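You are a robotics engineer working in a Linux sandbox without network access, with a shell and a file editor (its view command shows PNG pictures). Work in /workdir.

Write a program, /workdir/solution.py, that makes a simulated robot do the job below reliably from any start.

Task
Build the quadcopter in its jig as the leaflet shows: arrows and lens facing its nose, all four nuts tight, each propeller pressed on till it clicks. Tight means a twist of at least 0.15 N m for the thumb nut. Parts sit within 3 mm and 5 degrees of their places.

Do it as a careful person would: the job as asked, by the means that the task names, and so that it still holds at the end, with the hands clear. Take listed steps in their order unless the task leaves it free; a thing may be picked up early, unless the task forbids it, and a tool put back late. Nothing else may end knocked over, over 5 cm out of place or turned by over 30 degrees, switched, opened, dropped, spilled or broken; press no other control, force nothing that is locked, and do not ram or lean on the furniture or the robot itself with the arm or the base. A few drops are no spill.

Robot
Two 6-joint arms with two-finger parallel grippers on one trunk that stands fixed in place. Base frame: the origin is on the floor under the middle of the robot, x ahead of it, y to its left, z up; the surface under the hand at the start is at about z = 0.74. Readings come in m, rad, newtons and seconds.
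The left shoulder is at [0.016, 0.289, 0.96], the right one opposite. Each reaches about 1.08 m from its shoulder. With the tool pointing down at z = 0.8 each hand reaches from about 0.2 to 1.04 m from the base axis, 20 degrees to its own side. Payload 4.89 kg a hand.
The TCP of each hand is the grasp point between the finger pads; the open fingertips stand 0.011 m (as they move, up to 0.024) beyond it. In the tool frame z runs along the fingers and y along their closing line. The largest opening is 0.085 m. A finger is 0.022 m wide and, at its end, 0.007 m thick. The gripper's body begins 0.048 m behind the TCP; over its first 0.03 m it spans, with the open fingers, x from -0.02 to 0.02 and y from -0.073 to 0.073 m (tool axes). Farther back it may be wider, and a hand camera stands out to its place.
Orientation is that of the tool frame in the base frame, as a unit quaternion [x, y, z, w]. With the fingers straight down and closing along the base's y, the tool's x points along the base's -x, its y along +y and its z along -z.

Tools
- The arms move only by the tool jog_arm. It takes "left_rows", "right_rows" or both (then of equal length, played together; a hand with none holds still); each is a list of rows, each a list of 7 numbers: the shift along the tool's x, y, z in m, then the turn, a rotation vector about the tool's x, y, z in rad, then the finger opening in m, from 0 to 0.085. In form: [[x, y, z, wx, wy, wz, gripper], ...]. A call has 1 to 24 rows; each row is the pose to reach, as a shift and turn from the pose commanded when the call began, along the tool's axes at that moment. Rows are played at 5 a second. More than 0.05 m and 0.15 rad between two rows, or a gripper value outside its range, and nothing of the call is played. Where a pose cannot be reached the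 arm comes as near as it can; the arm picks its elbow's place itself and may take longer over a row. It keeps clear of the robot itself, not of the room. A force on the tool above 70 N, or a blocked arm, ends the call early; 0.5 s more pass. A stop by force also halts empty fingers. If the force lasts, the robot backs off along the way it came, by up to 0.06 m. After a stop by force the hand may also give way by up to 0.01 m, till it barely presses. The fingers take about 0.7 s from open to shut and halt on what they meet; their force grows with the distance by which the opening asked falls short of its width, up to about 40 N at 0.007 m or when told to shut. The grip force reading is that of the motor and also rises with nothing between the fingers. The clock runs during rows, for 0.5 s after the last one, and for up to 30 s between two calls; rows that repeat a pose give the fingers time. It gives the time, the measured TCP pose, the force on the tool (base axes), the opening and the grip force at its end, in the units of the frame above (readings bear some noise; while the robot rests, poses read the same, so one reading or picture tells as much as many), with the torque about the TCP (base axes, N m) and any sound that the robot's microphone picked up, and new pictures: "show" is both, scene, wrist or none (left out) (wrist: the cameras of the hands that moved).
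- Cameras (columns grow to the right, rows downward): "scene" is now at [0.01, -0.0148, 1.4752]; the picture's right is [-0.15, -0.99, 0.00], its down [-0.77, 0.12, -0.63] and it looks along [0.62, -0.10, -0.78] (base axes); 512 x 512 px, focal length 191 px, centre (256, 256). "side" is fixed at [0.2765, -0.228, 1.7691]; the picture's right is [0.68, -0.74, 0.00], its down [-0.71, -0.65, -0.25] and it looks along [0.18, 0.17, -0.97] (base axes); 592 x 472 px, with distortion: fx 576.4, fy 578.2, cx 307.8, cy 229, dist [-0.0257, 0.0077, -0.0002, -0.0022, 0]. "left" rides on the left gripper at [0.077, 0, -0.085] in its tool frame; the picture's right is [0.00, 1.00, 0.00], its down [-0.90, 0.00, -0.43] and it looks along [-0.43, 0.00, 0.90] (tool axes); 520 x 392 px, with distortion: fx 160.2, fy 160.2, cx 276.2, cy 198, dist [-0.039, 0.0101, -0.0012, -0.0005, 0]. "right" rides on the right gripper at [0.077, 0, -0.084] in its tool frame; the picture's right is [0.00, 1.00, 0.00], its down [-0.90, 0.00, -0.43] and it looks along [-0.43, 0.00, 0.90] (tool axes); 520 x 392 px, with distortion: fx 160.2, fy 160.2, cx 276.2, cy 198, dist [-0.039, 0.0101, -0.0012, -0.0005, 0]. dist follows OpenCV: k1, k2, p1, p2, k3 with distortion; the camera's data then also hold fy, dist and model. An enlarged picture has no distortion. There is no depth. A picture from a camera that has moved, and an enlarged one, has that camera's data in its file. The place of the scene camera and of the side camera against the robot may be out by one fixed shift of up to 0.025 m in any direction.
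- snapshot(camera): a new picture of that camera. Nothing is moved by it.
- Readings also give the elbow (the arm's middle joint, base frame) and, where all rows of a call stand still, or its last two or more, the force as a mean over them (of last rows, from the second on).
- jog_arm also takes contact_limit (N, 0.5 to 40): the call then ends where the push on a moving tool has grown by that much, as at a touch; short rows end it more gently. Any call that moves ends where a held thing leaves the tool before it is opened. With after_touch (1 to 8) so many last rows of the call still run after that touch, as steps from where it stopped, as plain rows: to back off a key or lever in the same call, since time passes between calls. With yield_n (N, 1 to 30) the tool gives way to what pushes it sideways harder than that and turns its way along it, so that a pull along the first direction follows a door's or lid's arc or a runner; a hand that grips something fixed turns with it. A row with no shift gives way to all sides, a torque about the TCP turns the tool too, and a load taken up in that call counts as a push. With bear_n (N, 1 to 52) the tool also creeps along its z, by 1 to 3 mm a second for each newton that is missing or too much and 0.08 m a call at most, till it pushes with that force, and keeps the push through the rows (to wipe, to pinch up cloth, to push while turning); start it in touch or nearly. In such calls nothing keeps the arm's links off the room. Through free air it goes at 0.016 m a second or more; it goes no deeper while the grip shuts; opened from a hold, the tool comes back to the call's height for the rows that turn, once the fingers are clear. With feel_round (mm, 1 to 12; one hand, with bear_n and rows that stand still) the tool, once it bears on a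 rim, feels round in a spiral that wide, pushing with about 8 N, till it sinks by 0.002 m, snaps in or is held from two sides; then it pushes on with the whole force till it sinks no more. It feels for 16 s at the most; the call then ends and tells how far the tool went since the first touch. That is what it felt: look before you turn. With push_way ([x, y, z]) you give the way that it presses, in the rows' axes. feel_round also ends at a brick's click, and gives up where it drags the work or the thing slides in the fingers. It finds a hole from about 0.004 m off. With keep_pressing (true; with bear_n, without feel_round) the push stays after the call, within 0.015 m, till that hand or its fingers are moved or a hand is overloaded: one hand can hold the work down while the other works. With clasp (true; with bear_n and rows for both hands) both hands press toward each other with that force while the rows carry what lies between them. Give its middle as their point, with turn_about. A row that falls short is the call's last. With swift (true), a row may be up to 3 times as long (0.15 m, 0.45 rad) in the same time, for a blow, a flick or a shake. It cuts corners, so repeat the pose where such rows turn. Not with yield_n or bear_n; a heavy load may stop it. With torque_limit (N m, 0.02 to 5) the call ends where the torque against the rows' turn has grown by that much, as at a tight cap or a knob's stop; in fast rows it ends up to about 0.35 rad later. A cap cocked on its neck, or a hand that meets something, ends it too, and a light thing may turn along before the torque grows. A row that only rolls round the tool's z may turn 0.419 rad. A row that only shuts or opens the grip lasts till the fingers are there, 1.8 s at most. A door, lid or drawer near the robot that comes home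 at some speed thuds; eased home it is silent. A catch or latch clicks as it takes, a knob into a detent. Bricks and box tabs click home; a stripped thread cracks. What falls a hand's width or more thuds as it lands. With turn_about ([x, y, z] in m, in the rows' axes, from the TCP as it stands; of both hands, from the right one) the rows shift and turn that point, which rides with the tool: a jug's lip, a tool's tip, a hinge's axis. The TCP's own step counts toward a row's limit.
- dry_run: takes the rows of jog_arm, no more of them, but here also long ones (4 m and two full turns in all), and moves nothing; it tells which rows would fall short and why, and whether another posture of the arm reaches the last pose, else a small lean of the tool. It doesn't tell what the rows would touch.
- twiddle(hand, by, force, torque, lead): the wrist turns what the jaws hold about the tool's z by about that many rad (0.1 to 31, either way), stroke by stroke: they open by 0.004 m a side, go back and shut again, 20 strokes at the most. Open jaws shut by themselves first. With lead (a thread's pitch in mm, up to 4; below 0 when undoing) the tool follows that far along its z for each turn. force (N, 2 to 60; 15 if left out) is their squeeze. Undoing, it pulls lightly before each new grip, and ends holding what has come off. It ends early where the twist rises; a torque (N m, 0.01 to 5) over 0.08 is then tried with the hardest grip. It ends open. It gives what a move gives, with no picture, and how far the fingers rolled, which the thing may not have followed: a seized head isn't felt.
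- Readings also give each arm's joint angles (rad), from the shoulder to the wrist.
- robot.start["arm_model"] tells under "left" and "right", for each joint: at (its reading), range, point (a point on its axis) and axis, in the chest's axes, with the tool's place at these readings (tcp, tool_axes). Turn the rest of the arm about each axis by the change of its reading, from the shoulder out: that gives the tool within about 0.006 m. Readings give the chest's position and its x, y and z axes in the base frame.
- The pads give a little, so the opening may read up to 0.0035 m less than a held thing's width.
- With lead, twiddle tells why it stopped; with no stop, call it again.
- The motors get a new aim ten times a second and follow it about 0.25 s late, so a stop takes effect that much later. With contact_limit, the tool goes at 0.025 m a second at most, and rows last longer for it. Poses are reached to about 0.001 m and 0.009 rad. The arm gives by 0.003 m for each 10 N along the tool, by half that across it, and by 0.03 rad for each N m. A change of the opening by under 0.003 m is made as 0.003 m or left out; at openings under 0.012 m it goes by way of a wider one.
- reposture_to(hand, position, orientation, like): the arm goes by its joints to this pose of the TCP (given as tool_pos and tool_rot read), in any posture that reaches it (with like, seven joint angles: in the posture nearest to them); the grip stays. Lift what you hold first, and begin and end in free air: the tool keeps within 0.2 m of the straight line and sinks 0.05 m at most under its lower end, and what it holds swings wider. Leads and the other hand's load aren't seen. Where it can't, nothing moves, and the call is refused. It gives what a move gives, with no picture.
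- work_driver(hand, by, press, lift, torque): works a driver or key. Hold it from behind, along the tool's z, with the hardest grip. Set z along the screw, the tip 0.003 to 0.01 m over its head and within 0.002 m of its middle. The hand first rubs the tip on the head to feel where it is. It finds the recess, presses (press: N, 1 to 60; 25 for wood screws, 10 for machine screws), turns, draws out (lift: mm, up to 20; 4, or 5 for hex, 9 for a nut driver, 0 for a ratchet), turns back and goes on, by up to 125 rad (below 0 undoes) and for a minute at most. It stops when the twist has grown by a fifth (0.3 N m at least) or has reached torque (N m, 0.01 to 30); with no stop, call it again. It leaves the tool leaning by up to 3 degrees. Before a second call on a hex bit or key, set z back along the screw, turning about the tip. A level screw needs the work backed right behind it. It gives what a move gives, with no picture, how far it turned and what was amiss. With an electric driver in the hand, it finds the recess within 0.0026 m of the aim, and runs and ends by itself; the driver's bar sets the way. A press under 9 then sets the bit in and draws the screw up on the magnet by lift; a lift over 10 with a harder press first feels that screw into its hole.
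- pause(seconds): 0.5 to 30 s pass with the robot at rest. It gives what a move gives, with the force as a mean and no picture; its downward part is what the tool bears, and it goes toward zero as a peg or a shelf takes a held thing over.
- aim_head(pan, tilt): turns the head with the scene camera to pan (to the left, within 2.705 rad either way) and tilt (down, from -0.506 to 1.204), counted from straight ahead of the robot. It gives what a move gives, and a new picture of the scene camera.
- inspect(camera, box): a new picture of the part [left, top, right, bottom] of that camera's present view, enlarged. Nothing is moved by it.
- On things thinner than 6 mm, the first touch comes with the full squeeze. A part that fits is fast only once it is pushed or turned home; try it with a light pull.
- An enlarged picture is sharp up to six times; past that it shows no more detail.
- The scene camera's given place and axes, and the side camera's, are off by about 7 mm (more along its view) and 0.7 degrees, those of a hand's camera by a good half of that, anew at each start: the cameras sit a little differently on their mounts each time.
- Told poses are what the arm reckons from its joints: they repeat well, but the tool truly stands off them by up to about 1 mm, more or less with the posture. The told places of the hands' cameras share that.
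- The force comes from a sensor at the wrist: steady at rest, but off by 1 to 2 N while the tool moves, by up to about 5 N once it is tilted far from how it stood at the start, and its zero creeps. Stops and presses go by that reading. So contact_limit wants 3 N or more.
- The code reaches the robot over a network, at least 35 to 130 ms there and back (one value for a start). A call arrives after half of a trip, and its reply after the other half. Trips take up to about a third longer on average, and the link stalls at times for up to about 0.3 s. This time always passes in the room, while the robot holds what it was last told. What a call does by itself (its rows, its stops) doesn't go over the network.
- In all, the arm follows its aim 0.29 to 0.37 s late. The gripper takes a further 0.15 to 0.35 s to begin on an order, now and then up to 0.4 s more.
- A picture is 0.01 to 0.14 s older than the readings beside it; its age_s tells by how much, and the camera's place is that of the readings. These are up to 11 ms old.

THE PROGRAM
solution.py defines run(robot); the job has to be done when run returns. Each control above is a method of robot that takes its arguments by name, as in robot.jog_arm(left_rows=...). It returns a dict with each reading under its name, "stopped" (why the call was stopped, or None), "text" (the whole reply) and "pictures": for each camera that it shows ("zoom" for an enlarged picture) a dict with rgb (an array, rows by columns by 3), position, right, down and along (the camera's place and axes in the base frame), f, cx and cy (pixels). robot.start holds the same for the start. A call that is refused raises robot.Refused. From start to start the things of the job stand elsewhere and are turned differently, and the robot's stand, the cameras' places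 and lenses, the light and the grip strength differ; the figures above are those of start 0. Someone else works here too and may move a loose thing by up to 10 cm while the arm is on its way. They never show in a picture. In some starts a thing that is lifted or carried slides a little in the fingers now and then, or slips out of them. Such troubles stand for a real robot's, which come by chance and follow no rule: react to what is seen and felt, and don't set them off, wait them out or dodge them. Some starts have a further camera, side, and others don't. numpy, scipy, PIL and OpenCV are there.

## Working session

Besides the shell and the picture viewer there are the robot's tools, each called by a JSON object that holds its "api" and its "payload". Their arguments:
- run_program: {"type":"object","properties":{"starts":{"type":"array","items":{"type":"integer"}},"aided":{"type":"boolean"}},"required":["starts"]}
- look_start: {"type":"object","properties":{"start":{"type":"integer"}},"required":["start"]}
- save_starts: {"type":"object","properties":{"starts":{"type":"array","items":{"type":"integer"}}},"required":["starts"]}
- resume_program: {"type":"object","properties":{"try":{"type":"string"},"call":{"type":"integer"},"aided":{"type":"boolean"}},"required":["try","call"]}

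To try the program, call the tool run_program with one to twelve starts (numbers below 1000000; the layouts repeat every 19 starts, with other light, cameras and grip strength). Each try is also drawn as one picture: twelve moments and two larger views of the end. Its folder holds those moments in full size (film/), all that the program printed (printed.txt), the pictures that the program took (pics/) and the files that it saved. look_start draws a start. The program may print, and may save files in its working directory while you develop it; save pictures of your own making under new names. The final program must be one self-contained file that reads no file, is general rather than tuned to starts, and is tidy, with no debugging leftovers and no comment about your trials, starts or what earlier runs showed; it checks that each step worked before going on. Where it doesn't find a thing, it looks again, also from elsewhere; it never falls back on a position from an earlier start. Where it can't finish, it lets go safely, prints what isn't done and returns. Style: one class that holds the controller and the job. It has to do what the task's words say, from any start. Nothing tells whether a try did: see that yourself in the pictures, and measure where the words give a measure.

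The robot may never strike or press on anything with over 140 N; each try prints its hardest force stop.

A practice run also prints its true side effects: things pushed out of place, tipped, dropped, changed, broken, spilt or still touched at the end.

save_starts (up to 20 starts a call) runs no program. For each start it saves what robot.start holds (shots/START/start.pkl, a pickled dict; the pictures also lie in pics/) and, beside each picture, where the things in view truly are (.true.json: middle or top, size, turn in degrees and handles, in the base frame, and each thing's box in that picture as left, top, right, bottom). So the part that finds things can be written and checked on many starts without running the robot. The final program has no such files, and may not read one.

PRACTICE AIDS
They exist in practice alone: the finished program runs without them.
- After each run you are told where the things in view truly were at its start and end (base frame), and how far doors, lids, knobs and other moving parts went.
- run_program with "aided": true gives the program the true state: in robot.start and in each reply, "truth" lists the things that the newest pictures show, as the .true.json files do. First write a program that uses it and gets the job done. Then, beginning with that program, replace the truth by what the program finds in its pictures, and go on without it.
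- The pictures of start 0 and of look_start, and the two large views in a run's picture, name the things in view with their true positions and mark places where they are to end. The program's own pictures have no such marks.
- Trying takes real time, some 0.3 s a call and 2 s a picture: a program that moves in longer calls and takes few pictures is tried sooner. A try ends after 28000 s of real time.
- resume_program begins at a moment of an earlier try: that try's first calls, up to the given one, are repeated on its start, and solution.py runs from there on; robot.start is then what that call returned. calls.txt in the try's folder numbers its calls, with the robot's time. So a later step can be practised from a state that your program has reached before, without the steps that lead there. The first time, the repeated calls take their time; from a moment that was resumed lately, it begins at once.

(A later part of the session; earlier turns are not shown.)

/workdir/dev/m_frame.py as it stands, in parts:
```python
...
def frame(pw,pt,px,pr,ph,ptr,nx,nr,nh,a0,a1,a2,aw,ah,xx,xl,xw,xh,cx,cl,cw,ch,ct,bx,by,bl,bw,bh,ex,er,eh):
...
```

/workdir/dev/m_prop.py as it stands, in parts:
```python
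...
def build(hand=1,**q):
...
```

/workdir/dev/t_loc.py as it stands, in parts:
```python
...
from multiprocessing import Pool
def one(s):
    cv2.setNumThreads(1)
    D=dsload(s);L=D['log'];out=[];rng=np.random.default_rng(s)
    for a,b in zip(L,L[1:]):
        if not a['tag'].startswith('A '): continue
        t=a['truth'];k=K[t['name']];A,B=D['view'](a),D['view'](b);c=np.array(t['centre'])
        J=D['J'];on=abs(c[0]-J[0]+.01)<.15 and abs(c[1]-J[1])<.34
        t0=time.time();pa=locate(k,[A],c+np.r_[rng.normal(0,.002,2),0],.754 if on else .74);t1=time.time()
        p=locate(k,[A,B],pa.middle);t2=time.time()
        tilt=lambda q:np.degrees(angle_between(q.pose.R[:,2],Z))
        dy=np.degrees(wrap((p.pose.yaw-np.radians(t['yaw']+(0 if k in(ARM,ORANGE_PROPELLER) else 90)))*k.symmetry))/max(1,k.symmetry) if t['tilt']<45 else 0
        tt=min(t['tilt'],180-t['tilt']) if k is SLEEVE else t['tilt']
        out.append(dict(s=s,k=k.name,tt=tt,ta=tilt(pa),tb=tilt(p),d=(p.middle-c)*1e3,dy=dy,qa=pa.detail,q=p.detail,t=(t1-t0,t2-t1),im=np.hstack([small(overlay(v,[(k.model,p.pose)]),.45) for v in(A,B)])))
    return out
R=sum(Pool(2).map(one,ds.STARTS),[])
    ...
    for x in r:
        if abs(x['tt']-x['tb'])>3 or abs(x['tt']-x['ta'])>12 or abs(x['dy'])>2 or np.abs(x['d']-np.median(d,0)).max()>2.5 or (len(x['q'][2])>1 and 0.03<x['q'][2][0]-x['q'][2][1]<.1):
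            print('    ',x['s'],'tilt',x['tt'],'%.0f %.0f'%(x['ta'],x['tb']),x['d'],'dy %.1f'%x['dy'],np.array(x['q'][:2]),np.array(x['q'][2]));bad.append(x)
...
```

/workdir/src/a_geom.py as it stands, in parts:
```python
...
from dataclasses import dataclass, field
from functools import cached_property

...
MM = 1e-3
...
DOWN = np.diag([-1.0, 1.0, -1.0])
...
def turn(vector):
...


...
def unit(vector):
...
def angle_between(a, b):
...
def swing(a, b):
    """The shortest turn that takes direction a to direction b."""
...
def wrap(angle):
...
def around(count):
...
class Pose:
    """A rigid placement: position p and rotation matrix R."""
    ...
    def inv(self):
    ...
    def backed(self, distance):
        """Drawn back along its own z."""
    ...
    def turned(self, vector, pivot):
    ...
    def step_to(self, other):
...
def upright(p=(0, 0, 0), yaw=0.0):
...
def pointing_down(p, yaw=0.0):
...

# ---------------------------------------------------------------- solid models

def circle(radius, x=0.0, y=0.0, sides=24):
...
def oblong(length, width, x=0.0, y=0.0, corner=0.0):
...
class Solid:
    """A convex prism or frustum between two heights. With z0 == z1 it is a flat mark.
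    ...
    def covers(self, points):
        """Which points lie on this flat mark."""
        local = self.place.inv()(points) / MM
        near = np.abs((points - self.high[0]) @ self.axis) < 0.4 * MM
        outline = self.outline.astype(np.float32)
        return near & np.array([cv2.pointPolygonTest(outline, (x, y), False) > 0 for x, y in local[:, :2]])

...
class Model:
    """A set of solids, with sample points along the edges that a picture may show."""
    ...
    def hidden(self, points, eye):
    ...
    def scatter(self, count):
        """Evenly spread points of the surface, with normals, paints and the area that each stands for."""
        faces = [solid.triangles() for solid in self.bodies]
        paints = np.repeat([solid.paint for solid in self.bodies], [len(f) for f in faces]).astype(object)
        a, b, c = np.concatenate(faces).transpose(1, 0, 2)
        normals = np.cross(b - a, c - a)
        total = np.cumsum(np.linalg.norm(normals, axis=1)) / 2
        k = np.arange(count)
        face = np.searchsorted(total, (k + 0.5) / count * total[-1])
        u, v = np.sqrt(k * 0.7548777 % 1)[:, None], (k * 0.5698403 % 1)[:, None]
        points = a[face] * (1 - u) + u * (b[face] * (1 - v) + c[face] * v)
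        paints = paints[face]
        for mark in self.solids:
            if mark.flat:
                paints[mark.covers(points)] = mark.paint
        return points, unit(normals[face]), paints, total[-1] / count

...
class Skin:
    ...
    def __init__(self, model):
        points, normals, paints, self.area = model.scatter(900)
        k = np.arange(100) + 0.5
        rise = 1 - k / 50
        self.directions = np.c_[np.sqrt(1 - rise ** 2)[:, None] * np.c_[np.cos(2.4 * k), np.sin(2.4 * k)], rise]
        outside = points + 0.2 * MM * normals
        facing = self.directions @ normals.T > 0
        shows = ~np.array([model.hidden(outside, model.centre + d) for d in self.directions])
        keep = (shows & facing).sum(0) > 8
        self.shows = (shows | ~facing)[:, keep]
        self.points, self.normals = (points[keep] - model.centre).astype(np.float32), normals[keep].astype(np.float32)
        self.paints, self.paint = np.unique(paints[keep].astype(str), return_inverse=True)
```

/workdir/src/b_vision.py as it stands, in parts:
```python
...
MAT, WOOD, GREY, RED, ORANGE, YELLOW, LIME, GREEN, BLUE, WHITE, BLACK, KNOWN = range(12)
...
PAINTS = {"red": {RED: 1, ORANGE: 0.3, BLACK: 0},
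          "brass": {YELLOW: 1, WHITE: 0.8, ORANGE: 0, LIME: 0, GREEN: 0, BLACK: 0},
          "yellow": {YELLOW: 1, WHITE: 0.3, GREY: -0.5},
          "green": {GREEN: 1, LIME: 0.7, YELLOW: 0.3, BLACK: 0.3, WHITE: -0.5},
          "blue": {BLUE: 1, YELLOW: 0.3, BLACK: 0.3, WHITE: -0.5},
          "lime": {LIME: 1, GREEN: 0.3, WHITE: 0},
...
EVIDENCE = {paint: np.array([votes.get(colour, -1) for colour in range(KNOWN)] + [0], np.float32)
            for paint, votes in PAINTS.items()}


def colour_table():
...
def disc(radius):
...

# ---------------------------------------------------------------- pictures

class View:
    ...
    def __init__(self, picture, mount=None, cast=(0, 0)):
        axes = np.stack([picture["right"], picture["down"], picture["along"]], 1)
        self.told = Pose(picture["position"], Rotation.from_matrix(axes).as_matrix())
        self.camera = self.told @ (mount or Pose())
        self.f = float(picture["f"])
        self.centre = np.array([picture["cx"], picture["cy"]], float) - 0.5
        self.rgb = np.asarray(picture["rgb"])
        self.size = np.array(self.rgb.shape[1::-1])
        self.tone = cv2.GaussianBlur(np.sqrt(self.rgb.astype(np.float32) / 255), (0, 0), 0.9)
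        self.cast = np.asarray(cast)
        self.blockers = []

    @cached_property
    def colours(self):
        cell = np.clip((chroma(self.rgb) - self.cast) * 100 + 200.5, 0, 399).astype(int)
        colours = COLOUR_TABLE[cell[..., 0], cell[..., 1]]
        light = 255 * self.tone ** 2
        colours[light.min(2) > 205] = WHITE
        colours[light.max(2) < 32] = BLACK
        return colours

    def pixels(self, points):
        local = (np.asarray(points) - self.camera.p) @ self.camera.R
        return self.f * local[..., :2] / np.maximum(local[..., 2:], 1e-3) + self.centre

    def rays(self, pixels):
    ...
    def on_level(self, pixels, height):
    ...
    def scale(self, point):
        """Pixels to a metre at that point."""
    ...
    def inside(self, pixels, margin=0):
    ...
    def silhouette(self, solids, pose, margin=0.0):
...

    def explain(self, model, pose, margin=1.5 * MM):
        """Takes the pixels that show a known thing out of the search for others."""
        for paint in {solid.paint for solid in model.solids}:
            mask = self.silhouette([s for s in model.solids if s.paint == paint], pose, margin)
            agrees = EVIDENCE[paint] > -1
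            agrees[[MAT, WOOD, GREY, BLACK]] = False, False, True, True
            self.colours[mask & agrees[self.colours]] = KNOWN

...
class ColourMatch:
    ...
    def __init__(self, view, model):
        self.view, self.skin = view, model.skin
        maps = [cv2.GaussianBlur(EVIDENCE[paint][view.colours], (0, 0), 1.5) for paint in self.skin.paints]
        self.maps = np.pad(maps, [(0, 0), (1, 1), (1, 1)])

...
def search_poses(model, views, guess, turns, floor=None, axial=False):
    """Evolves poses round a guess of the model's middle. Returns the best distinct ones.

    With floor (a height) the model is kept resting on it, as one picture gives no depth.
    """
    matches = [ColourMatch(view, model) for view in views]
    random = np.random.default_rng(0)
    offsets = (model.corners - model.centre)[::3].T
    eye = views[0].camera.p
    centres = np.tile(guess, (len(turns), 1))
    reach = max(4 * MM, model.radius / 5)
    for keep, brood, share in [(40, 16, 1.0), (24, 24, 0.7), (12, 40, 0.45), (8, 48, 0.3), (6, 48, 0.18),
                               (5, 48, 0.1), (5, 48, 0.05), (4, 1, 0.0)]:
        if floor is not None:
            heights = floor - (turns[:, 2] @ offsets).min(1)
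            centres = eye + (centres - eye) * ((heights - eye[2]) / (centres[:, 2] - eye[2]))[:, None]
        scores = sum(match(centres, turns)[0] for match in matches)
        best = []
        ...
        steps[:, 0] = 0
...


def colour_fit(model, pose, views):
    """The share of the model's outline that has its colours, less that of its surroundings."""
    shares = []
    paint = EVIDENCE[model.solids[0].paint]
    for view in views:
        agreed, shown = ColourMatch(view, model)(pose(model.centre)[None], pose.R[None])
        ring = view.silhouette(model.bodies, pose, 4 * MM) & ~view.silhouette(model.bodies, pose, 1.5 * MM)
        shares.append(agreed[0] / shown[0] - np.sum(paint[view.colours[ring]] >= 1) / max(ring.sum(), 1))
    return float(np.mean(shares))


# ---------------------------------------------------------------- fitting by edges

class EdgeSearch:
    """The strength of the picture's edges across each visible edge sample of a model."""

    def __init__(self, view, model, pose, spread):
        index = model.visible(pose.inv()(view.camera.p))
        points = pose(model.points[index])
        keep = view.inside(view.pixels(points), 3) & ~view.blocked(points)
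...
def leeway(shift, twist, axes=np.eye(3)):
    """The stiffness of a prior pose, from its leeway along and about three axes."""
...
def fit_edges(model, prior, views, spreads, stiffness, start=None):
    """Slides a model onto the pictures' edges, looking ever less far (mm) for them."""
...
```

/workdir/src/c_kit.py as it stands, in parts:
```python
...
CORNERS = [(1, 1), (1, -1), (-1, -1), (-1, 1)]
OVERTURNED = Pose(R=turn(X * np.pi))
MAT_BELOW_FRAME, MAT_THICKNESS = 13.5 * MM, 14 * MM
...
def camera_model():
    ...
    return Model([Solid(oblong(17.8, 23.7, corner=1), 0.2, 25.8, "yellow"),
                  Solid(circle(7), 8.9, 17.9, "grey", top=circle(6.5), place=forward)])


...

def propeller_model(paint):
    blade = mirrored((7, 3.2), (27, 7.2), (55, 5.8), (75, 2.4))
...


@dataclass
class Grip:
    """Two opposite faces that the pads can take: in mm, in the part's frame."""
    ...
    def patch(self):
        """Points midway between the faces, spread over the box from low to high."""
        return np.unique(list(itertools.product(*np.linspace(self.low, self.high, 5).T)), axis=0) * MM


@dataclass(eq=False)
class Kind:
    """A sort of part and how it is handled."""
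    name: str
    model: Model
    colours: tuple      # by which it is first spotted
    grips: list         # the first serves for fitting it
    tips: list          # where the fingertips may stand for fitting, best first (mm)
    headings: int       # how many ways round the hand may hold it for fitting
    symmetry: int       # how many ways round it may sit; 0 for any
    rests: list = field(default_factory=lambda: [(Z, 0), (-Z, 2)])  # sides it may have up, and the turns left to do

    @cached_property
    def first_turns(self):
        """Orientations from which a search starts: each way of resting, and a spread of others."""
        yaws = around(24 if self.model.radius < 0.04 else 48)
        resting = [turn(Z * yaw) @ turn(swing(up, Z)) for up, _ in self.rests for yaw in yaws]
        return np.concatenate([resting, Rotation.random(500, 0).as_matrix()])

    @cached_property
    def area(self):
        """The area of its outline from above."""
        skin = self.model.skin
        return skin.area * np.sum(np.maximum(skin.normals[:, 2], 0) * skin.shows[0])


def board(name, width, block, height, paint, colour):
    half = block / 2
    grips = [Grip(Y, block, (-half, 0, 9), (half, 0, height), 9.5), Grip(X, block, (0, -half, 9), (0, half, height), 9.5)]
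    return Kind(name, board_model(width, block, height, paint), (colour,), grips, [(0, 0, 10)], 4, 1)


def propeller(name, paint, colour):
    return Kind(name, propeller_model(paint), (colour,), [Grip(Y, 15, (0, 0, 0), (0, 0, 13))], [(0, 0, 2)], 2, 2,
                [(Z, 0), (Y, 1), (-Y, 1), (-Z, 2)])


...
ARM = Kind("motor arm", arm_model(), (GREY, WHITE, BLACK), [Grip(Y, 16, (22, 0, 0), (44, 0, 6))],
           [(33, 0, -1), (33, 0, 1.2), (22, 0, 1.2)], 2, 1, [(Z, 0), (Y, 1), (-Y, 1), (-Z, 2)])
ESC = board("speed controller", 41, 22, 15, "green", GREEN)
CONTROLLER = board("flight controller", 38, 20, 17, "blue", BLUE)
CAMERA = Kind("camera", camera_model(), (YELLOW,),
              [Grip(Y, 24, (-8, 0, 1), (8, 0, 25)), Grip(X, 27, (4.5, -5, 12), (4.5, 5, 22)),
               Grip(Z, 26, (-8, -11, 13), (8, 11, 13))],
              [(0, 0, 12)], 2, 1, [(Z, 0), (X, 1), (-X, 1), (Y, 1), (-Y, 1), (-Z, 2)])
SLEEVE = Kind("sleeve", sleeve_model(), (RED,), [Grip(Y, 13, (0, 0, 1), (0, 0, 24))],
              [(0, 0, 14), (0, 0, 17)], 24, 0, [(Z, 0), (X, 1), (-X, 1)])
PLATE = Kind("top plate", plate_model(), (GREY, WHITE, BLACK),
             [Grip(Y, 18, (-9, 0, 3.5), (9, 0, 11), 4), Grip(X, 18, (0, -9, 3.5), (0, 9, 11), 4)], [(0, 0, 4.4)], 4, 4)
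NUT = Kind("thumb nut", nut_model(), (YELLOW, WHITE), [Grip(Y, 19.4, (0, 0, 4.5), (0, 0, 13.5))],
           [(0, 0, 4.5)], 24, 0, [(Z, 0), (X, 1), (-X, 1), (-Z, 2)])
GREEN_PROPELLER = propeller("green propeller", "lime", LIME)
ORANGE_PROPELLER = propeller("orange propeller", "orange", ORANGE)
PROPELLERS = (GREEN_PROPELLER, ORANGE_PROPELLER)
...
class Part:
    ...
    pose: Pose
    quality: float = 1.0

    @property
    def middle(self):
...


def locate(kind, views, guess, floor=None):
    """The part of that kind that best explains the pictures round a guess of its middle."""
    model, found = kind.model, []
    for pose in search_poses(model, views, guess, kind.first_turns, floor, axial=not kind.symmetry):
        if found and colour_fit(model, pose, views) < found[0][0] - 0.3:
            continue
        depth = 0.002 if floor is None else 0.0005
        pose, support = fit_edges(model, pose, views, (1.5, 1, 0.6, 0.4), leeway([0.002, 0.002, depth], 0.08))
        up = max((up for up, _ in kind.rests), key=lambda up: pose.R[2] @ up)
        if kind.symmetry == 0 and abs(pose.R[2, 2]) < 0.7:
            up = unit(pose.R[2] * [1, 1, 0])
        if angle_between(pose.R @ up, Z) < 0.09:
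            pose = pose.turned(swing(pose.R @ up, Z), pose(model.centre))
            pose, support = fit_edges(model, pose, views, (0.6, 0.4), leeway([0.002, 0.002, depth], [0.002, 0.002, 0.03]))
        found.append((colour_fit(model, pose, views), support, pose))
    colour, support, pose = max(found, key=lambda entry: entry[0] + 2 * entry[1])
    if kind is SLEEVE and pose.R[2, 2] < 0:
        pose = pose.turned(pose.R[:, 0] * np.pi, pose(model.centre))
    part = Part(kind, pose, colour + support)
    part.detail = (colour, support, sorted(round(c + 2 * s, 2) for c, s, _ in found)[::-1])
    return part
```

```bash
cd /workdir; python - <<'E'
import re
def sub(f,a,b):
    s=open(f).read();assert s.count(a)==1,(f,a,s.count(a));open(f,'w').write(s.replace(a,b))
f='src/c_kit.py'
s=open(f).read()
i=s.index('def propeller_model');j=s.index('@dataclass\nclass Grip')
s=s[:i]+'''def propeller_model(paint, sense):
    root = [(7, -4.3), (15, -7.1), (23, -8.6), (32, -7.1), (44, -4.4), (44, 8.1), (32, 8.2), (15, 6.8), (7, 4.3)]
    end = [(44, -4.2), (72, -2.4), (75.5, 0.8), (72, 4.6), (58, 7), (44, 8.1)]
    pitched = Pose([0, 0, 3.3 * MM], turn(X * 0.315 * sense))
    return Model([Solid(circle(7.5), 0, 12, paint, edges="s"),
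                  Solid(circle(7.5), 12, 16, paint, top=circle(6.1), edges="ts"),
                  Solid(circle(2.5), 0, 0, "hole", place=OVERTURNED)]
                 + [Solid(np.array(piece)[::sense] * [1, sense], -0.15, 0.15, paint, place=upright(yaw=yaw) @ pitched,
                          edges="tb") for yaw in around(2) for piece in (root, end)], 2)


'''+s[j:]
i=s.index('def locate(')
s=s[:i]+'''def locate(kind, views, guess, floor=None):
    """The part of that kind that best explains the pictures round a guess of its middle."""
    model, found = kind.model, []
    shift = [0.002, 0.002, 0.002 if floor is None else 0.0005]
    for pose in search_poses(model, views, guess, kind.first_turns, floor, axial=not kind.symmetry):
        if found and colour_fit(model, pose, views) < found[0][1] - 0.3:
            continue
        up = kind.resting_side(pose)[0]
        level = pose.turned(swing(pose.R @ up, Z), pose(model.centre))
        for start, twist, bonus in [(pose, 0.08, 0), (level, [0.002, 0.002, 0.05], 0.15)]:
            if angle_between(start.R @ up, pose.R @ up) < 0.45:
                fitted, support = fit_edges(model, start, views, (1.5, 1, 0.6, 0.4), leeway(shift, twist))
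                colour = colour_fit(model, fitted, views)
                found.append((colour + support + bonus, colour, support, fitted))
    _, colour, support, pose = max(found, key=lambda entry: entry[0])
    if kind is SLEEVE and pose.R[2, 2] < 0:
        pose = pose.turned(pose.R[:, 0] * np.pi, pose(model.centre))
    part = Part(kind, pose, colour, support)
    part.found = found
    return part


'''
open(f,'w').write(s)
sub(f,'''def propeller(name, paint, colour):
    return Kind(name, propeller_model(paint), (colour,), [Grip(Y, 15, (0, 0, 0), (0, 0, 13))], [(0, 0, 2)], 2, 2,
                [(Z, 0), (Y, 1), (-Y, 1), (-Z, 2)])''','''def propeller(name, paint, colour, sense):
    return Kind(name, propeller_model(paint, sense), (colour,), [Grip(Y, 15, (0, 0, 0), (0, 0, 12))], [(0, 0, 2)], 2, 2)''')
sub(f,'"lime", LIME)','"lime", LIME, -1)');sub(f,'"orange", ORANGE)','"orange", ORANGE, 1)')
sub(f,'17.9, "grey"','17.9, "lens"')
sub(f,'    quality: float = 1.0\n','    colour: float = 1.0\n    support: float = 1.0\n')
sub(f,'''    @cached_property
    def first_turns''','''    def resting_side(self, pose):
        """The side that is nearest to being up in that pose, and the turns left to do from there."""
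        if not self.symmetry and abs(pose.R[2, 2]) < 0.7:
            return unit(pose.R[2] * [1, 1, 0]), 1
        return max(self.rests, key=lambda rest: pose.R[2] @ rest[0])

    @cached_property
    def first_turns''')
f='src/b_vision.py'
sub(f,'''          "hole":''','''          "lens": {GREY: 4, BLACK: 4, MAT: -2, WOOD: -2},
          "hole":''')
sub(f,"        colours[light.min(2) > 205] = WHITE\n","        red, green, blue = light.transpose(2, 0, 1)\n        colours[(green > 195) & (np.abs(red - green) < 14) & (blue > 0.76 * green)] = WHITE\n")
sub(f,"ORANGE: 0, LIME: 0, GREEN: 0, BLACK: 0},","ORANGE: 0, LIME: 0, GREEN: 0, BLACK: 0, GREY: -0.5},")
sub(f,'''    centres = np.tile(guess, (len(turns), 1))
''','''    depths = np.array([0.0] if floor is not None else [-0.014, -0.007, 0, 0.007, 0.014])
    centres = np.repeat(guess + depths[:, None] * unit(guess - eye), len(turns), 0)
    turns = np.tile(turns, (len(depths), 1, 1))
''')
s=open(f).read();i=s.index('def colour_fit');j=s.index('# ---------------------------------------------------------------- fitting by edges')
s=s[:i]+'''def colour_fit(model, pose, views):
    """The share of the model's outline that has its colours, less that of its surroundings."""
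    points, normals, paints, _ = model.fine_points
    own = EVIDENCE[model.solids[0].paint] >= 1
    shares = []
    for view in views:
        eye = pose.inv()(view.camera.p)
        weights, pixels = normals @ unit(eye - model.centre), view.pixels(pose(points))
        seen = np.flatnonzero((weights > 0) & view.inside(pixels))
        seen = seen[~model.hidden(points[seen] + 0.1 * MM * normals[seen], eye)]
        u, v = np.round(pixels[seen]).astype(int).T
        counts = weights[seen] * (view.colours[v, u] != KNOWN)
        agreed = counts @ EVIDENCE_TABLE[paints[seen], view.colours[v, u]] / max(counts.sum(), 0.6 * weights[seen].sum(), 1)
        ring = view.silhouette(model.bodies, pose, 4 * MM) & ~view.silhouette(model.bodies, pose, 1.5 * MM)
        shares.append(agreed - own[view.colours[ring]].sum() / max(ring.sum(), 1))
    return float(np.mean(shares))


'''+s[j:]
s=s.replace('''            for paint, votes in PAINTS.items()}
''','''            for paint, votes in PAINTS.items()}
EVIDENCE_TABLE = np.array(list(EVIDENCE.values()))
''')
s=s.replace("EVIDENCE[paint][view.colours], (0, 0), 1.5) for paint in self.skin.paints","EVIDENCE_TABLE[paint][view.colours], (0, 0), 1.5) for paint in self.skin.paints")
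# colours section goes before the solids
i=s.index('# ---------------------------------------------------------------- pictures')
col,s=s[:i],s[i:]
open(f,'w').write(s)
a=open('src/a_geom.py').read();k=a.index('# ---------------------------------------------------------------- solid models')
open('src/a_geom.py','w').write(a[:k]+col+a[k:])
f='src/a_geom.py'
sub(f,'''        paints = np.repeat([solid.paint for solid in self.bodies], [len(f) for f in faces]).astype(object)''','''        paints = np.repeat([list(PAINTS).index(solid.paint) for solid in self.bodies], [len(f) for f in faces])''')
sub(f,"paints[mark.covers(points)] = mark.paint","paints[mark.covers(points)] = list(PAINTS).index(mark.paint)")
sub(f,"np.unique(paints[keep].astype(str), return_inverse=True)","np.unique(paints[keep], return_inverse=True)")
sub(f,'''    @cached_property
    def skin''','''    @cached_property
    def fine_points(self):
        return self.scatter(8000)

    @cached_property
    def skin''')
sub(f,'''        local = self.place.inv()(points) / MM
        near = np.abs((points - self.high[0]) @ self.axis) < 0.4 * MM
        outline = self.outline.astype(np.float32)
        return near & np.array([cv2.pointPolygonTest(outline, (x, y), False) > 0 for x, y in local[:, :2]])''','''        near = np.flatnonzero(np.abs((points - self.high[0]) @ self.axis) < 0.4 * MM)
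        outline = self.outline.astype(np.float32)
        return [k for k, (x, y, _) in zip(near, self.place.inv()(points[near]) / MM)
                if cv2.pointPolygonTest(outline, (x, y), False) > 0]''')
sub(f,'"""Which points lie on this flat mark."""','"""Indices of the points that lie on this flat mark."""')
f='dev/t_loc.py'
sub(f,"qa=pa.detail,q=p.detail","qa=det(pa),q=det(p)")
sub(f,"def one(s):","""def det(p):
    best=max(e[0] for e in p.found)
    oth=[e[0] for e in p.found if (angle_between(e[3].R[:,2],p.pose.R[:,2])>.6 and not(p.kind is SLEEVE and angle_between(e[3].R[:,2],p.pose.R[:,2])>2.5)) or (p.kind.symmetry==1 and np.linalg.norm(p.pose.step_to(e[3])[3:])>.6)]
    return p.colour,p.support,[best,max(oth+[0])]
def one(s):""")
sub(f,"0.03<x['q'][2][0]-x['q'][2][1]<.1","x['q'][2][0]-x['q'][2][1]<.07")
sub(f,"abs(x['tt']-x['ta'])>12 or abs(x['dy'])>2","abs(x['dy'])>3")
E
cd dev; OMP_NUM_THREADS=1 OPENBLAS_NUM_THREADS=1 python t_loc.py
```

```text
motor arm 12 d [-0.03 -0.54  0.54] [0.59 0.37 0.27] colour [0.84 0.9 ] sup [0.52 0.59] A [0.89 0.98] [0.35 0.45] t [0.24 0.49]
sleeve 48 d [-0.09  0.06 -0.17] [0.6  0.5  0.49] colour [0.86 0.97] sup [0.41 0.55] A [0.84 1.01] [0.33 0.65] t [0.16 0.39]
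speed controller 12 d [0.11 0.07 0.47] [0.48 0.5  0.38] colour [0.9  0.92] sup [0.59 0.7 ] A [0.88 0.92] [0.64 0.73] t [0.35 0.7 ]
flight controller 12 d [0.11 0.09 0.57] [0.44 0.66 0.73] colour [0.83 0.85] sup [0.53 0.67] A [0.76 0.88] [0.55 0.66] t [0.34 0.65]
     32 tilt 32 30 31 [0.53 1.35 1.29] dy -9.5 [0.83 0.53] [1.36 1.25]
camera 12 d [-0.12 -0.08 -0.26] [0.54 0.54 0.37] colour [0.96 1.31] sup [0.44 0.58] A [0.98 1.49] [0.35 0.61] t [0.21 0.51]
     23 tilt 0 180 0 [-0.49  0.12 -0.48] dy 0.0 [1.24 0.61] [2.   1.99]
     25 tilt 0 180 0 [ 0.25 -0.02  0.07] dy 0.8 [1.36 0.54] [2.05 1.99]
     37 tilt 49 76 133 [-0.1  -0.76 -0.65] dy 0.0 [0.96 0.55] [1.51 1.36]
top plate 12 d [0.11 0.02 0.72] [0.43 0.55 0.25] colour [1.01 1.05] sup [0.62 0.78] A [1.05 1.07] [0.66 0.73] t [0.24 0.58]
thumb nut 24 d [-0.02 -0.04 -0.04] [0.5  0.44 0.47] colour [0.8  0.94] sup [0.61 0.75] A [0.73 0.97] [0.65 0.86] t [0.23 0.5 ]
     27 tilt 180 180 180 [-0.21  0.29  0.26] dy 0.0 [0.95 0.61] [1.72 1.67]
orange propeller 12 d [ 0.14 -0.03  0.34] [0.48 0.49 0.5 ] colour [0.67 0.85] sup [0.42 0.46] A [0.7  0.82] [0.29 0.31] t [0.24 0.54]
```

```bash
cd /workdir
python - <<'E'
def sub(f,a,b):
    s=open(f).read();assert s.count(a)==1,(f,a,s.count(a));open(f,'w').write(s.replace(a,b))
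f='/workdir/src/c_kit.py'
sub(f,'''    _, colour, support, pose = max(found, key=lambda entry: entry[0])
    if kind is SLEEVE and pose.R[2, 2] < 0:
        pose = pose.turned(pose.R[:, 0] * np.pi, pose(model.centre))
    part = Part(kind, pose, colour, support)
    part.found = found
    return part
''','''    score, colour, support, pose = max(found, key=lambda entry: entry[0])
    rivals = [rival for rival, _, _, other in found if kind.turn_between(pose, other) > 0.6]
    if kind is SLEEVE and pose.R[2, 2] < 0:
        pose = pose.turned(pose.R[:, 0] * np.pi, pose(model.centre))
    return Part(kind, pose, colour, support, lead=score - max(rivals, default=0))
''')
sub(f,'''    colour: float = 1.0
    support: float = 1.0
''','''    colour: float = 1.0     # how well the pictures' colours
    support: float = 1.0    # and edges agree with it
    lead: float = 1.0       # by how much it beats the best other orientation
    tries: int = 0

    @property
    def likely(self):
        return self.colour > 0.5 and self.support > 0.2 and self.colour + self.support > 0.9
''')
sub(f,'''    @cached_property
    def first_turns''','''    def turn_between(self, a, b):
        """The angle between two poses, as far as it shows on such a part."""
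        if self.symmetry:
            return min(np.linalg.norm(a.step_to(b @ upright(yaw=yaw))[3:]) for yaw in around(self.symmetry))
        angle = angle_between(a.R[:, 2], b.R[:, 2])
        return min(angle, np.pi - angle) if self is SLEEVE else angle

    @cached_property
    def first_turns''')
sub(f,"np.linspace(self.low, self.high, 5)","np.linspace(self.low, self.high, 9)")
sub(f,'''@dataclass(eq=False)
class Part:''','''@dataclass(eq=False)
class Seat:
    """A place in the quadcopter. Heights are in mm above the frame's top."""
    name: str
    kind: Kind
    x: float
    y: float
    height: float       # of the part when it is home
    entry: float        # where it meets its post, pin or cradle
    rest: float         # where it comes to rest before it is screwed or pressed home
    yaw: float = 0.0
    carrier: "Seat" = None
    pose: Pose = None   # as measured once the part is there, from the frame

    def at(self, height):
        return upright(np.array([self.x, self.y, height]) * MM, self.yaw)


def leaflet_steps():
    """All seats, in the order of the leaflet."""
    names = ["front left", "front right", "rear right", "rear left"]
    posts = [(name, 27 * sx, 27 * sy, np.arctan2(sy, sx)) for name, (sx, sy) in zip(names, CORNERS)]
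    arms = [Seat(f"{name} arm", ARM, x, y, 0, 43.3, 0, yaw) for name, x, y, yaw in posts]
    return (arms
            + [Seat("speed controller", ESC, 0, 0, 0, 23, 0), Seat("flight controller", CONTROLLER, 0, 0, 8.7, 23, 8.7),
               Seat("camera", CAMERA, 55, 0, 0, 8, 0)]
            + [Seat(f"{name} sleeve", SLEEVE, x, y, 6, 43.3, 6) for name, x, y, _ in posts]
            + [Seat("top plate", PLATE, 0, 0, 31, 43.3, 31)]
            + [Seat(f"{name} nut", NUT, x, y, 34, 43.3, 38.2) for name, x, y, _ in posts]
            + [Seat(f"{name} propeller", kind, 91.85 * np.sign(x), 91.85 * np.sign(y), 25.6, 33, 30.6, yaw, arm)
               for (name, x, y, yaw), kind, arm in zip(posts, PROPELLERS * 2, arms)])


@dataclass(eq=False)
class Part:''')
sub('/workdir/src/a_geom.py',"from functools import cached_property","from functools import cache, cached_property")
E
cat > src/d_bench.py <<'E'
# ---------------------------------------------------------------- the hand and the bench

REACH = 23.7    # mm from the TCP to the fingertips, at the openings used here
MAX_TILT = np.radians(56)


@cache
def hand_model(opening):
    """The gripper with its camera and wrist, in the tool frame, at an opening in whole mm."""
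    tip, half = np.interp(opening, [0, 25, 40, 60, 85], [REACH, REACH, 22.3, 18.8, 11]), opening / 2
    solids = []
    for side in (1, -1):
        solids += [Solid(oblong(22, 7, 0, side * (half + 3.5)), tip - 38, tip, "grey"),
                   Solid(oblong(15, 7, 0, side * (half + 10.5)), tip - 41, tip - 6, "grey"),
                   Solid(oblong(32, 34, 0, side * (half + 18)), -48, tip - 39, "grey")]
    return Model(solids, 3)


def palm_points():
    palm = Model([Solid(oblong(44, 154), -90, -46, "grey"), Solid(oblong(50, 60, -34), -130, -75, "grey"),
                  Solid(oblong(84, 60, 61), -130, -77, "grey"), Solid(circle(46, sides=12), -290, -92, "grey")], 10)
    return np.concatenate([palm.points, palm.scatter(250)[0]])


PALM = palm_points()


def hull(opening):
    return np.concatenate([hand_model(round(opening / MM)).points, PALM]).astype(np.float32)


def pad_model(opening):
    """The finger pads as they look in a picture."""
    return Model([Solid(oblong(22, 6.6, 0, side * (opening / MM / 2 + 3.35)), -13.7, 20.3, "grey") for side in (1, -1)])


class Bench:
    """A map of the bench round the jig in cells of 1 mm: the mat, the leaflet and whatever else was seen."""

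    SHAPE = np.array([950, 1300])

    def __init__(self, frame):
        self.origin = frame.p[:2] - [0.4, 0.65]
        self.mat_level = frame.p[2] - MAT_BELOW_FRAME
        self.table_level = self.mat_level - MAT_THICKNESS
        self.seen = np.zeros(self.SHAPE, bool)
        self.colours = np.full(self.SHAPE, KNOWN, np.uint8)
        self.mat = np.ones(self.SHAPE, bool)
        self.leaflet = np.zeros(self.SHAPE, np.float32)

    def cells(self, points):
        return np.clip((np.asarray(points)[..., :2] - self.origin) / MM, 0, self.SHAPE - 1).astype(np.int32)

    def level(self, points):
        i, j = np.moveaxis(self.cells(points), -1, 0)
        return np.where(self.mat[i, j], self.mat_level, self.table_level)

    def record(self, view):
        """Notes what a picture from above shows, except where the hand hides the bench."""
        span = self.cells(view.on_level(np.array([(0, 0), (0, 1), (1, 0), (1, 1)]) * view.size, self.table_level))
        window = tuple(slice(a, b + 1) for a, b in zip(span.min(0), span.max(0)))
        ground = np.stack(np.mgrid[window], -1) * MM + self.origin
        pixels = view.pixels(np.dstack([ground, np.where(self.mat[window], self.mat_level, self.table_level)]))
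        u, v = np.moveaxis(np.clip(np.round(pixels), 0, view.size - 1).astype(int), -1, 0)
        fresh = view.inside(pixels) & ~view.behind_hand[v, u]
        self.colours[window][fresh] = view.colours[v, u][fresh]
        self.seen[window] |= fresh

    def outline_mat(self):
        blue = cv2.morphologyEx((self.colours == MAT).astype(np.uint8), cv2.MORPH_OPEN, disc(3))
        contours, _ = cv2.findContours(blue, cv2.RETR_EXTERNAL, cv2.CHAIN_APPROX_SIMPLE)
        middle, size, angle = cv2.minAreaRect(max(contours, key=cv2.contourArea))
        corners = cv2.boxPoints((middle, (size[0] + 5, size[1] + 5), angle))
        self.mat = cv2.fillConvexPoly(np.zeros(self.SHAPE, np.uint8), np.round(corners).astype(np.int32), 1) > 0

    def outline_leaflet(self):
        """Large pale things behind the mat are taken as walls that lean back from their foot."""
        pale = np.isin(self.colours, (GREY, WHITE)) & ~np.maximum.accumulate(self.mat[::-1].any(1))[::-1, None]
        _, labels, stats, _ = cv2.connectedComponentsWithStats(cv2.morphologyEx(pale.astype(np.uint8), cv2.MORPH_OPEN, disc(3)))
        large = np.flatnonzero(stats[1:, cv2.CC_STAT_AREA] > 600) + 1
        depth = np.cumsum(np.maximum.accumulate(np.isin(labels, large), 0), 0)
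        self.leaflet = np.where(depth > 0, self.table_level + np.minimum(0.01 + 3.5 * MM * depth, 0.23), 0).astype(np.float32)

    def draw(self, things):
        """The heights of known things, given as (model, pose)."""
        tops = np.zeros(self.SHAPE, np.float32)
        for corners in sorted((pose(s.corners) for model, pose in things for s in model.solids), key=lambda c: c[:, 2].max()):
            cv2.fillConvexPoly(tops, cv2.convexHull(self.cells(corners)[:, ::-1].copy()), float(corners[:, 2].max()))
        return tops


class Obstacles:
    """The bench with given things on it, as heights that the hand has to stay above."""

    MARGINS, COSTS = (1, 2, 5, 12), np.array([100, 5, 1.5, 0.4, 8])

    def __init__(self, bench, things):
        self.bench = bench
        ground = np.where(bench.mat, bench.mat_level, bench.table_level).astype(np.float32)
        solid = np.maximum.reduce([ground, bench.leaflet, bench.draw(things)])
        strange = cv2.morphologyEx((~np.isin(bench.colours, (MAT, WOOD, KNOWN))).astype(np.uint8), cv2.MORPH_OPEN,
                                   np.ones((4, 4), np.uint8))
        guessed = np.where(bench.seen, strange * (ground + np.where(bench.mat, 0.018, 0.04)), ground + 0.08)
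        self.maps = np.stack([cv2.dilate(solid, disc(margin)) for margin in self.MARGINS]
                             + [cv2.dilate(guessed.astype(np.float32), disc(2))], -1)
        self.maps[..., 2:4] += np.where(self.maps[..., 2:4] > bench.mat_level + 0.02, np.float32([0.002, 0.008]), 0)

    def cost(self, poses, points):
        """For each pose of a body of points, how near it comes to things: 100 or more is a collision."""
        costs = []
        for first in range(0, len(poses), 300):
            R = np.array([pose.R for pose in poses[first:first + 300]], np.float32)
            p = np.array([pose.p for pose in poses[first:first + 300]], np.float32)
            world = points @ R.transpose(0, 2, 1) + p[:, None]
            cells = self.bench.cells(world)
            touch = self.maps[cells[..., 0], cells[..., 1]] > world[..., 2:] - 0.4 * MM
            costs.append(touch.any(1) @ self.COSTS)
        return np.concatenate(costs) if costs else np.zeros(0)

    def free_sites(self, radius, near, reserved):
        """Roomy places on the mat for a part of that radius, best first, none on the reserved things."""
        bench = self.bench
        free = bench.mat & (self.maps[..., [0, 4]].max(-1) < bench.mat_level + 0.002) & (bench.draw(reserved) == 0)
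        room = cv2.distanceTransform(free.astype(np.uint8), cv2.DIST_L2, 5)[::4, ::4] * MM - radius
        places = np.stack(np.mgrid[:bench.SHAPE[0]:4, :bench.SHAPE[1]:4], -1) * MM + bench.origin
        merit = np.where(room > 0.004, np.minimum(room, 0.032) - 0.04 * np.linalg.norm(places - near[:2], axis=-1), -np.inf)
        sites = []
        while len(sites) < 8 and np.isfinite(merit.max()):
            best = np.unravel_index(np.argmax(merit), merit.shape)
            sites.append((places[best], 150 * (0.032 - merit[best])))
            merit[np.linalg.norm(places - places[best], axis=-1) < 0.03] = -np.inf
        return sites


# ---------------------------------------------------------------- grasps

@dataclass
class Plan:
    cost: float
    grip: Grip
    opening: float
    grasp: Pose         # of the tool, from the part
    pick: Pose          # of the tool
    target: Pose        # of the part
    fits: bool          # whether the part goes to its seat, or to a better place on the mat


def split_turn(R):
    """A tool's orientation as its heading about the vertical and its tilt away from straight down."""
    tilt = swing(-Z, R[:, 2])
    return Pose(R=turn(-tilt) @ R @ DOWN).yaw, tilt


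class Planner:
    """Chooses where one hand takes a part and where it puts it."""

    def __init__(self, obstacles, shoulder, side):
        self.obstacles, self.shoulder, self.side = obstacles, shoulder, side

    def bearing(self, point):
        """The hand's heading at that point when its last joint is in the middle of its range."""
        dx, dy = point[:2] - self.shoulder[:2]
        return np.arctan2(dy, dx) + self.side * np.arcsin(min(1, 0.134 / np.hypot(dx, dy)))

    def heading(self, tool):
        """The tool's heading, counted so that the last joint need not pass its end between two of them."""
        return self.bearing(tool.p) + wrap(split_turn(tool.R)[0] - self.bearing(tool.p))

    def cost(self, tools, opening):
        """Nearness to things, and awkwardness for the wrist, of each of these tool poses."""
        costs = self.obstacles.cost(tools, hull(opening))
        for k in np.flatnonzero(costs < 100):
            tool = tools[k]
            bearing, tilt = self.bearing(tool.p), angle_between(tool.R[:, 2], -Z)
            roll = abs(self.heading(tool) - bearing)
            toward = -tool.R[:, 2] @ upright(yaw=bearing).R[:, 0]
            costs[k] += 0.15 * roll ** 2 + 2 * tilt ** 2 + 100 * (roll > 2.95 - 0.3 * tilt or tilt > MAX_TILT or toward < -0.72)
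        return costs

    def openings(self, grip):
        return [((grip.width + 9) * MM, 0.0), ((grip.width + 5) * MM, 2.0)]

    def to_seat(self, part, target):
        """Ways to take the part straight to its seat."""
        kind, plans = part.kind, []
        grip = kind.grips[0]
        for rank, tip in enumerate(kind.tips):
            grasps = [pointing_down((np.array(tip) + Z * REACH) * MM, yaw) for yaw in around(kind.headings)]
            targets = [target @ upright(yaw=yaw) for yaw in around(kind.symmetry or kind.headings)]
            picks = [part.pose @ grasp for grasp in grasps]
            for opening, tightness in self.openings(grip):
                for grasp, pick, pick_cost in zip(grasps, picks, self.cost(picks, opening)):
                    if pick_cost >= 100:
                        continue
                    places = [target @ grasp for target in targets]
                    costs = self.cost(places, opening) + [0.1 * abs(self.heading(p) - self.heading(pick)) for p in places]
                    if costs.min() < 100:
                        plans.append(Plan(pick_cost + tightness + 0.5 * rank + min(costs.min(), 3), grip, opening, grasp,
                                          pick, targets[np.argmin(costs)], True))
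        return plans

    def turning_grasps(self, part):
        """Tilted grasps, each with a side that the part can be set down to have up, and a cost."""
        kind, spins = part.kind, [0.0]
        if not kind.symmetry:
            up = part.pose.R[2]
            spins = around(24)[:12] if abs(up[2]) > 0.99 else [np.arctan2(up[1], up[0])]
        offsets = np.array([(u, 0, v) for u in range(-12, 13, 2) for v in np.arange(-4, 18.0)]) * MM
        for spin, grip in itertools.product(spins, kind.grips):
            spun = upright(yaw=spin)
            pose, patch = part.pose @ spun, grip.patch
            if abs(pose.R[2] @ grip.axis) > 0.75:
                continue
            down = unit(-pose.R[2] + (pose.R[2] @ grip.axis) * grip.axis)
            for pitch, closing in itertools.product(np.radians(np.arange(-55, 56, 5)), (grip.axis, -grip.axis)):
                along = turn(grip.axis * pitch) @ down
                R = np.stack([np.cross(closing, along), closing, along], 1)
                tips = patch.mean(0) + offsets @ R.T
                on_pad = (patch - tips[:, None]) @ R
                cover = np.mean((np.abs(on_pad[..., 0]) < 0.0105) & (on_pad[..., 2] < -0.0005), 1)
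                ends = tips[:, None] + np.outer([-0.011, 0.011], R[:, 0])
                lowest = (kind.model.corners @ pose.R[2]).min()
                usable = (cover > 0.4) & (ends[..., 2].min(1) > grip.floor * MM) & ((ends @ pose.R[2]).min(1) > lowest + 1.5 * MM)
                for up, turns_left in kind.rests:
                    if abs(up @ grip.axis) > 0.1 or angle_between(along, -up) > MAX_TILT:
                        continue
                    good = usable & ((ends @ up).min(1) > (kind.model.corners @ up).min() + 1.5 * MM)
                    merit = np.where(good, np.minimum(cover, 0.8) - 2 * np.linalg.norm(offsets, axis=1), -np.inf)
                    for k in {np.argmax(merit), np.argmax(merit + 100 * tips @ pose.R[2])} if good.any() else ():
                        grasp = spun @ Pose(tips[k], R).backed(REACH * MM)
                        cost = 20 * turns_left + 4 * (1 - cover[k]) + 2 * angle_between(along, -up) ** 2
                        yield cost, grip, grasp, spun.R @ up

    def set_down(self, kind, grasp, opening, up, sites, heading):
        """The cost and the part's pose for the best way to set it down with that side up."""
        resting = Pose(R=turn(swing(up, Z)))
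        corners = resting(kind.model.corners)
        resting.p = -np.r_[resting(kind.model.centre)[:2], corners[:, 2].min()]
        level = self.obstacles.bench.mat_level
        options = [(upright([*site, level], yaw) @ resting, cost) for site, cost in sites for yaw in around(16)]
        tools = [target @ grasp for target, _ in options]
        costs = self.cost(tools, opening) + [cost + 0.2 * abs(self.heading(tool) - heading)
                                             for tool, (_, cost) in zip(tools, options)]
        return costs.min(), options[np.argmin(costs)][0]

    def to_mat(self, part, sites):
        """Ways to move the part to a free place on the mat, as near to upright as one move gets it."""
        options, picks = list(self.turning_grasps(part)), []
        for grip in part.kind.grips:
            own = [option for option in options if option[1] is grip]
            for opening, tightness in self.openings(grip):
                costs = self.cost([part.pose @ grasp for _, _, grasp, _ in own], opening)
                picks += [(cost + extra + tightness, grip, opening, grasp, up)
                          for (cost, _, grasp, up), extra in zip(own, costs) if extra < 100]
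        plans = []
        for cost, grip, opening, grasp, up in sorted(picks, key=lambda pick: pick[0]):
            if len(plans) >= 12 or not sites:
                break
            pick = part.pose @ grasp
            extra, target = self.set_down(part.kind, grasp, opening, up, sites, self.heading(pick))
            if extra < 100:
                plans.append(Plan(cost + extra + 4, grip, opening, grasp, pick, target, False))
        return plans


E
python - <<'E'
def sub(f,a,b):
    s=open(f).read();assert s.count(a)==1,(f,a,s.count(a));open(f,'w').write(s.replace(a,b))
f='/workdir/src/b_vision.py'
sub(f,"        self.blockers = []\n","        self.blockers = []\n        self.behind_hand = np.zeros(self.size[::-1], bool)\n")
sub(f,"        colours[light.max(2) < 32] = BLACK\n","        colours[light.max(2) < 32] = BLACK\n        colours[self.behind_hand] = KNOWN\n")
sub(f,'''    def explain(self, model, pose, margin=1.5 * MM):
        """Takes the pixels that show a known thing out of the search for others."""
''','''    def explain(self, model, pose, margin=1.5 * MM):
        """Takes the pixels that show a known thing out of the search for others."""
        if not self.inside(self.pixels(pose(model.centre)), -model.radius * self.scale(pose.p)):
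            return
''')
E
```

```text
(no output)
```

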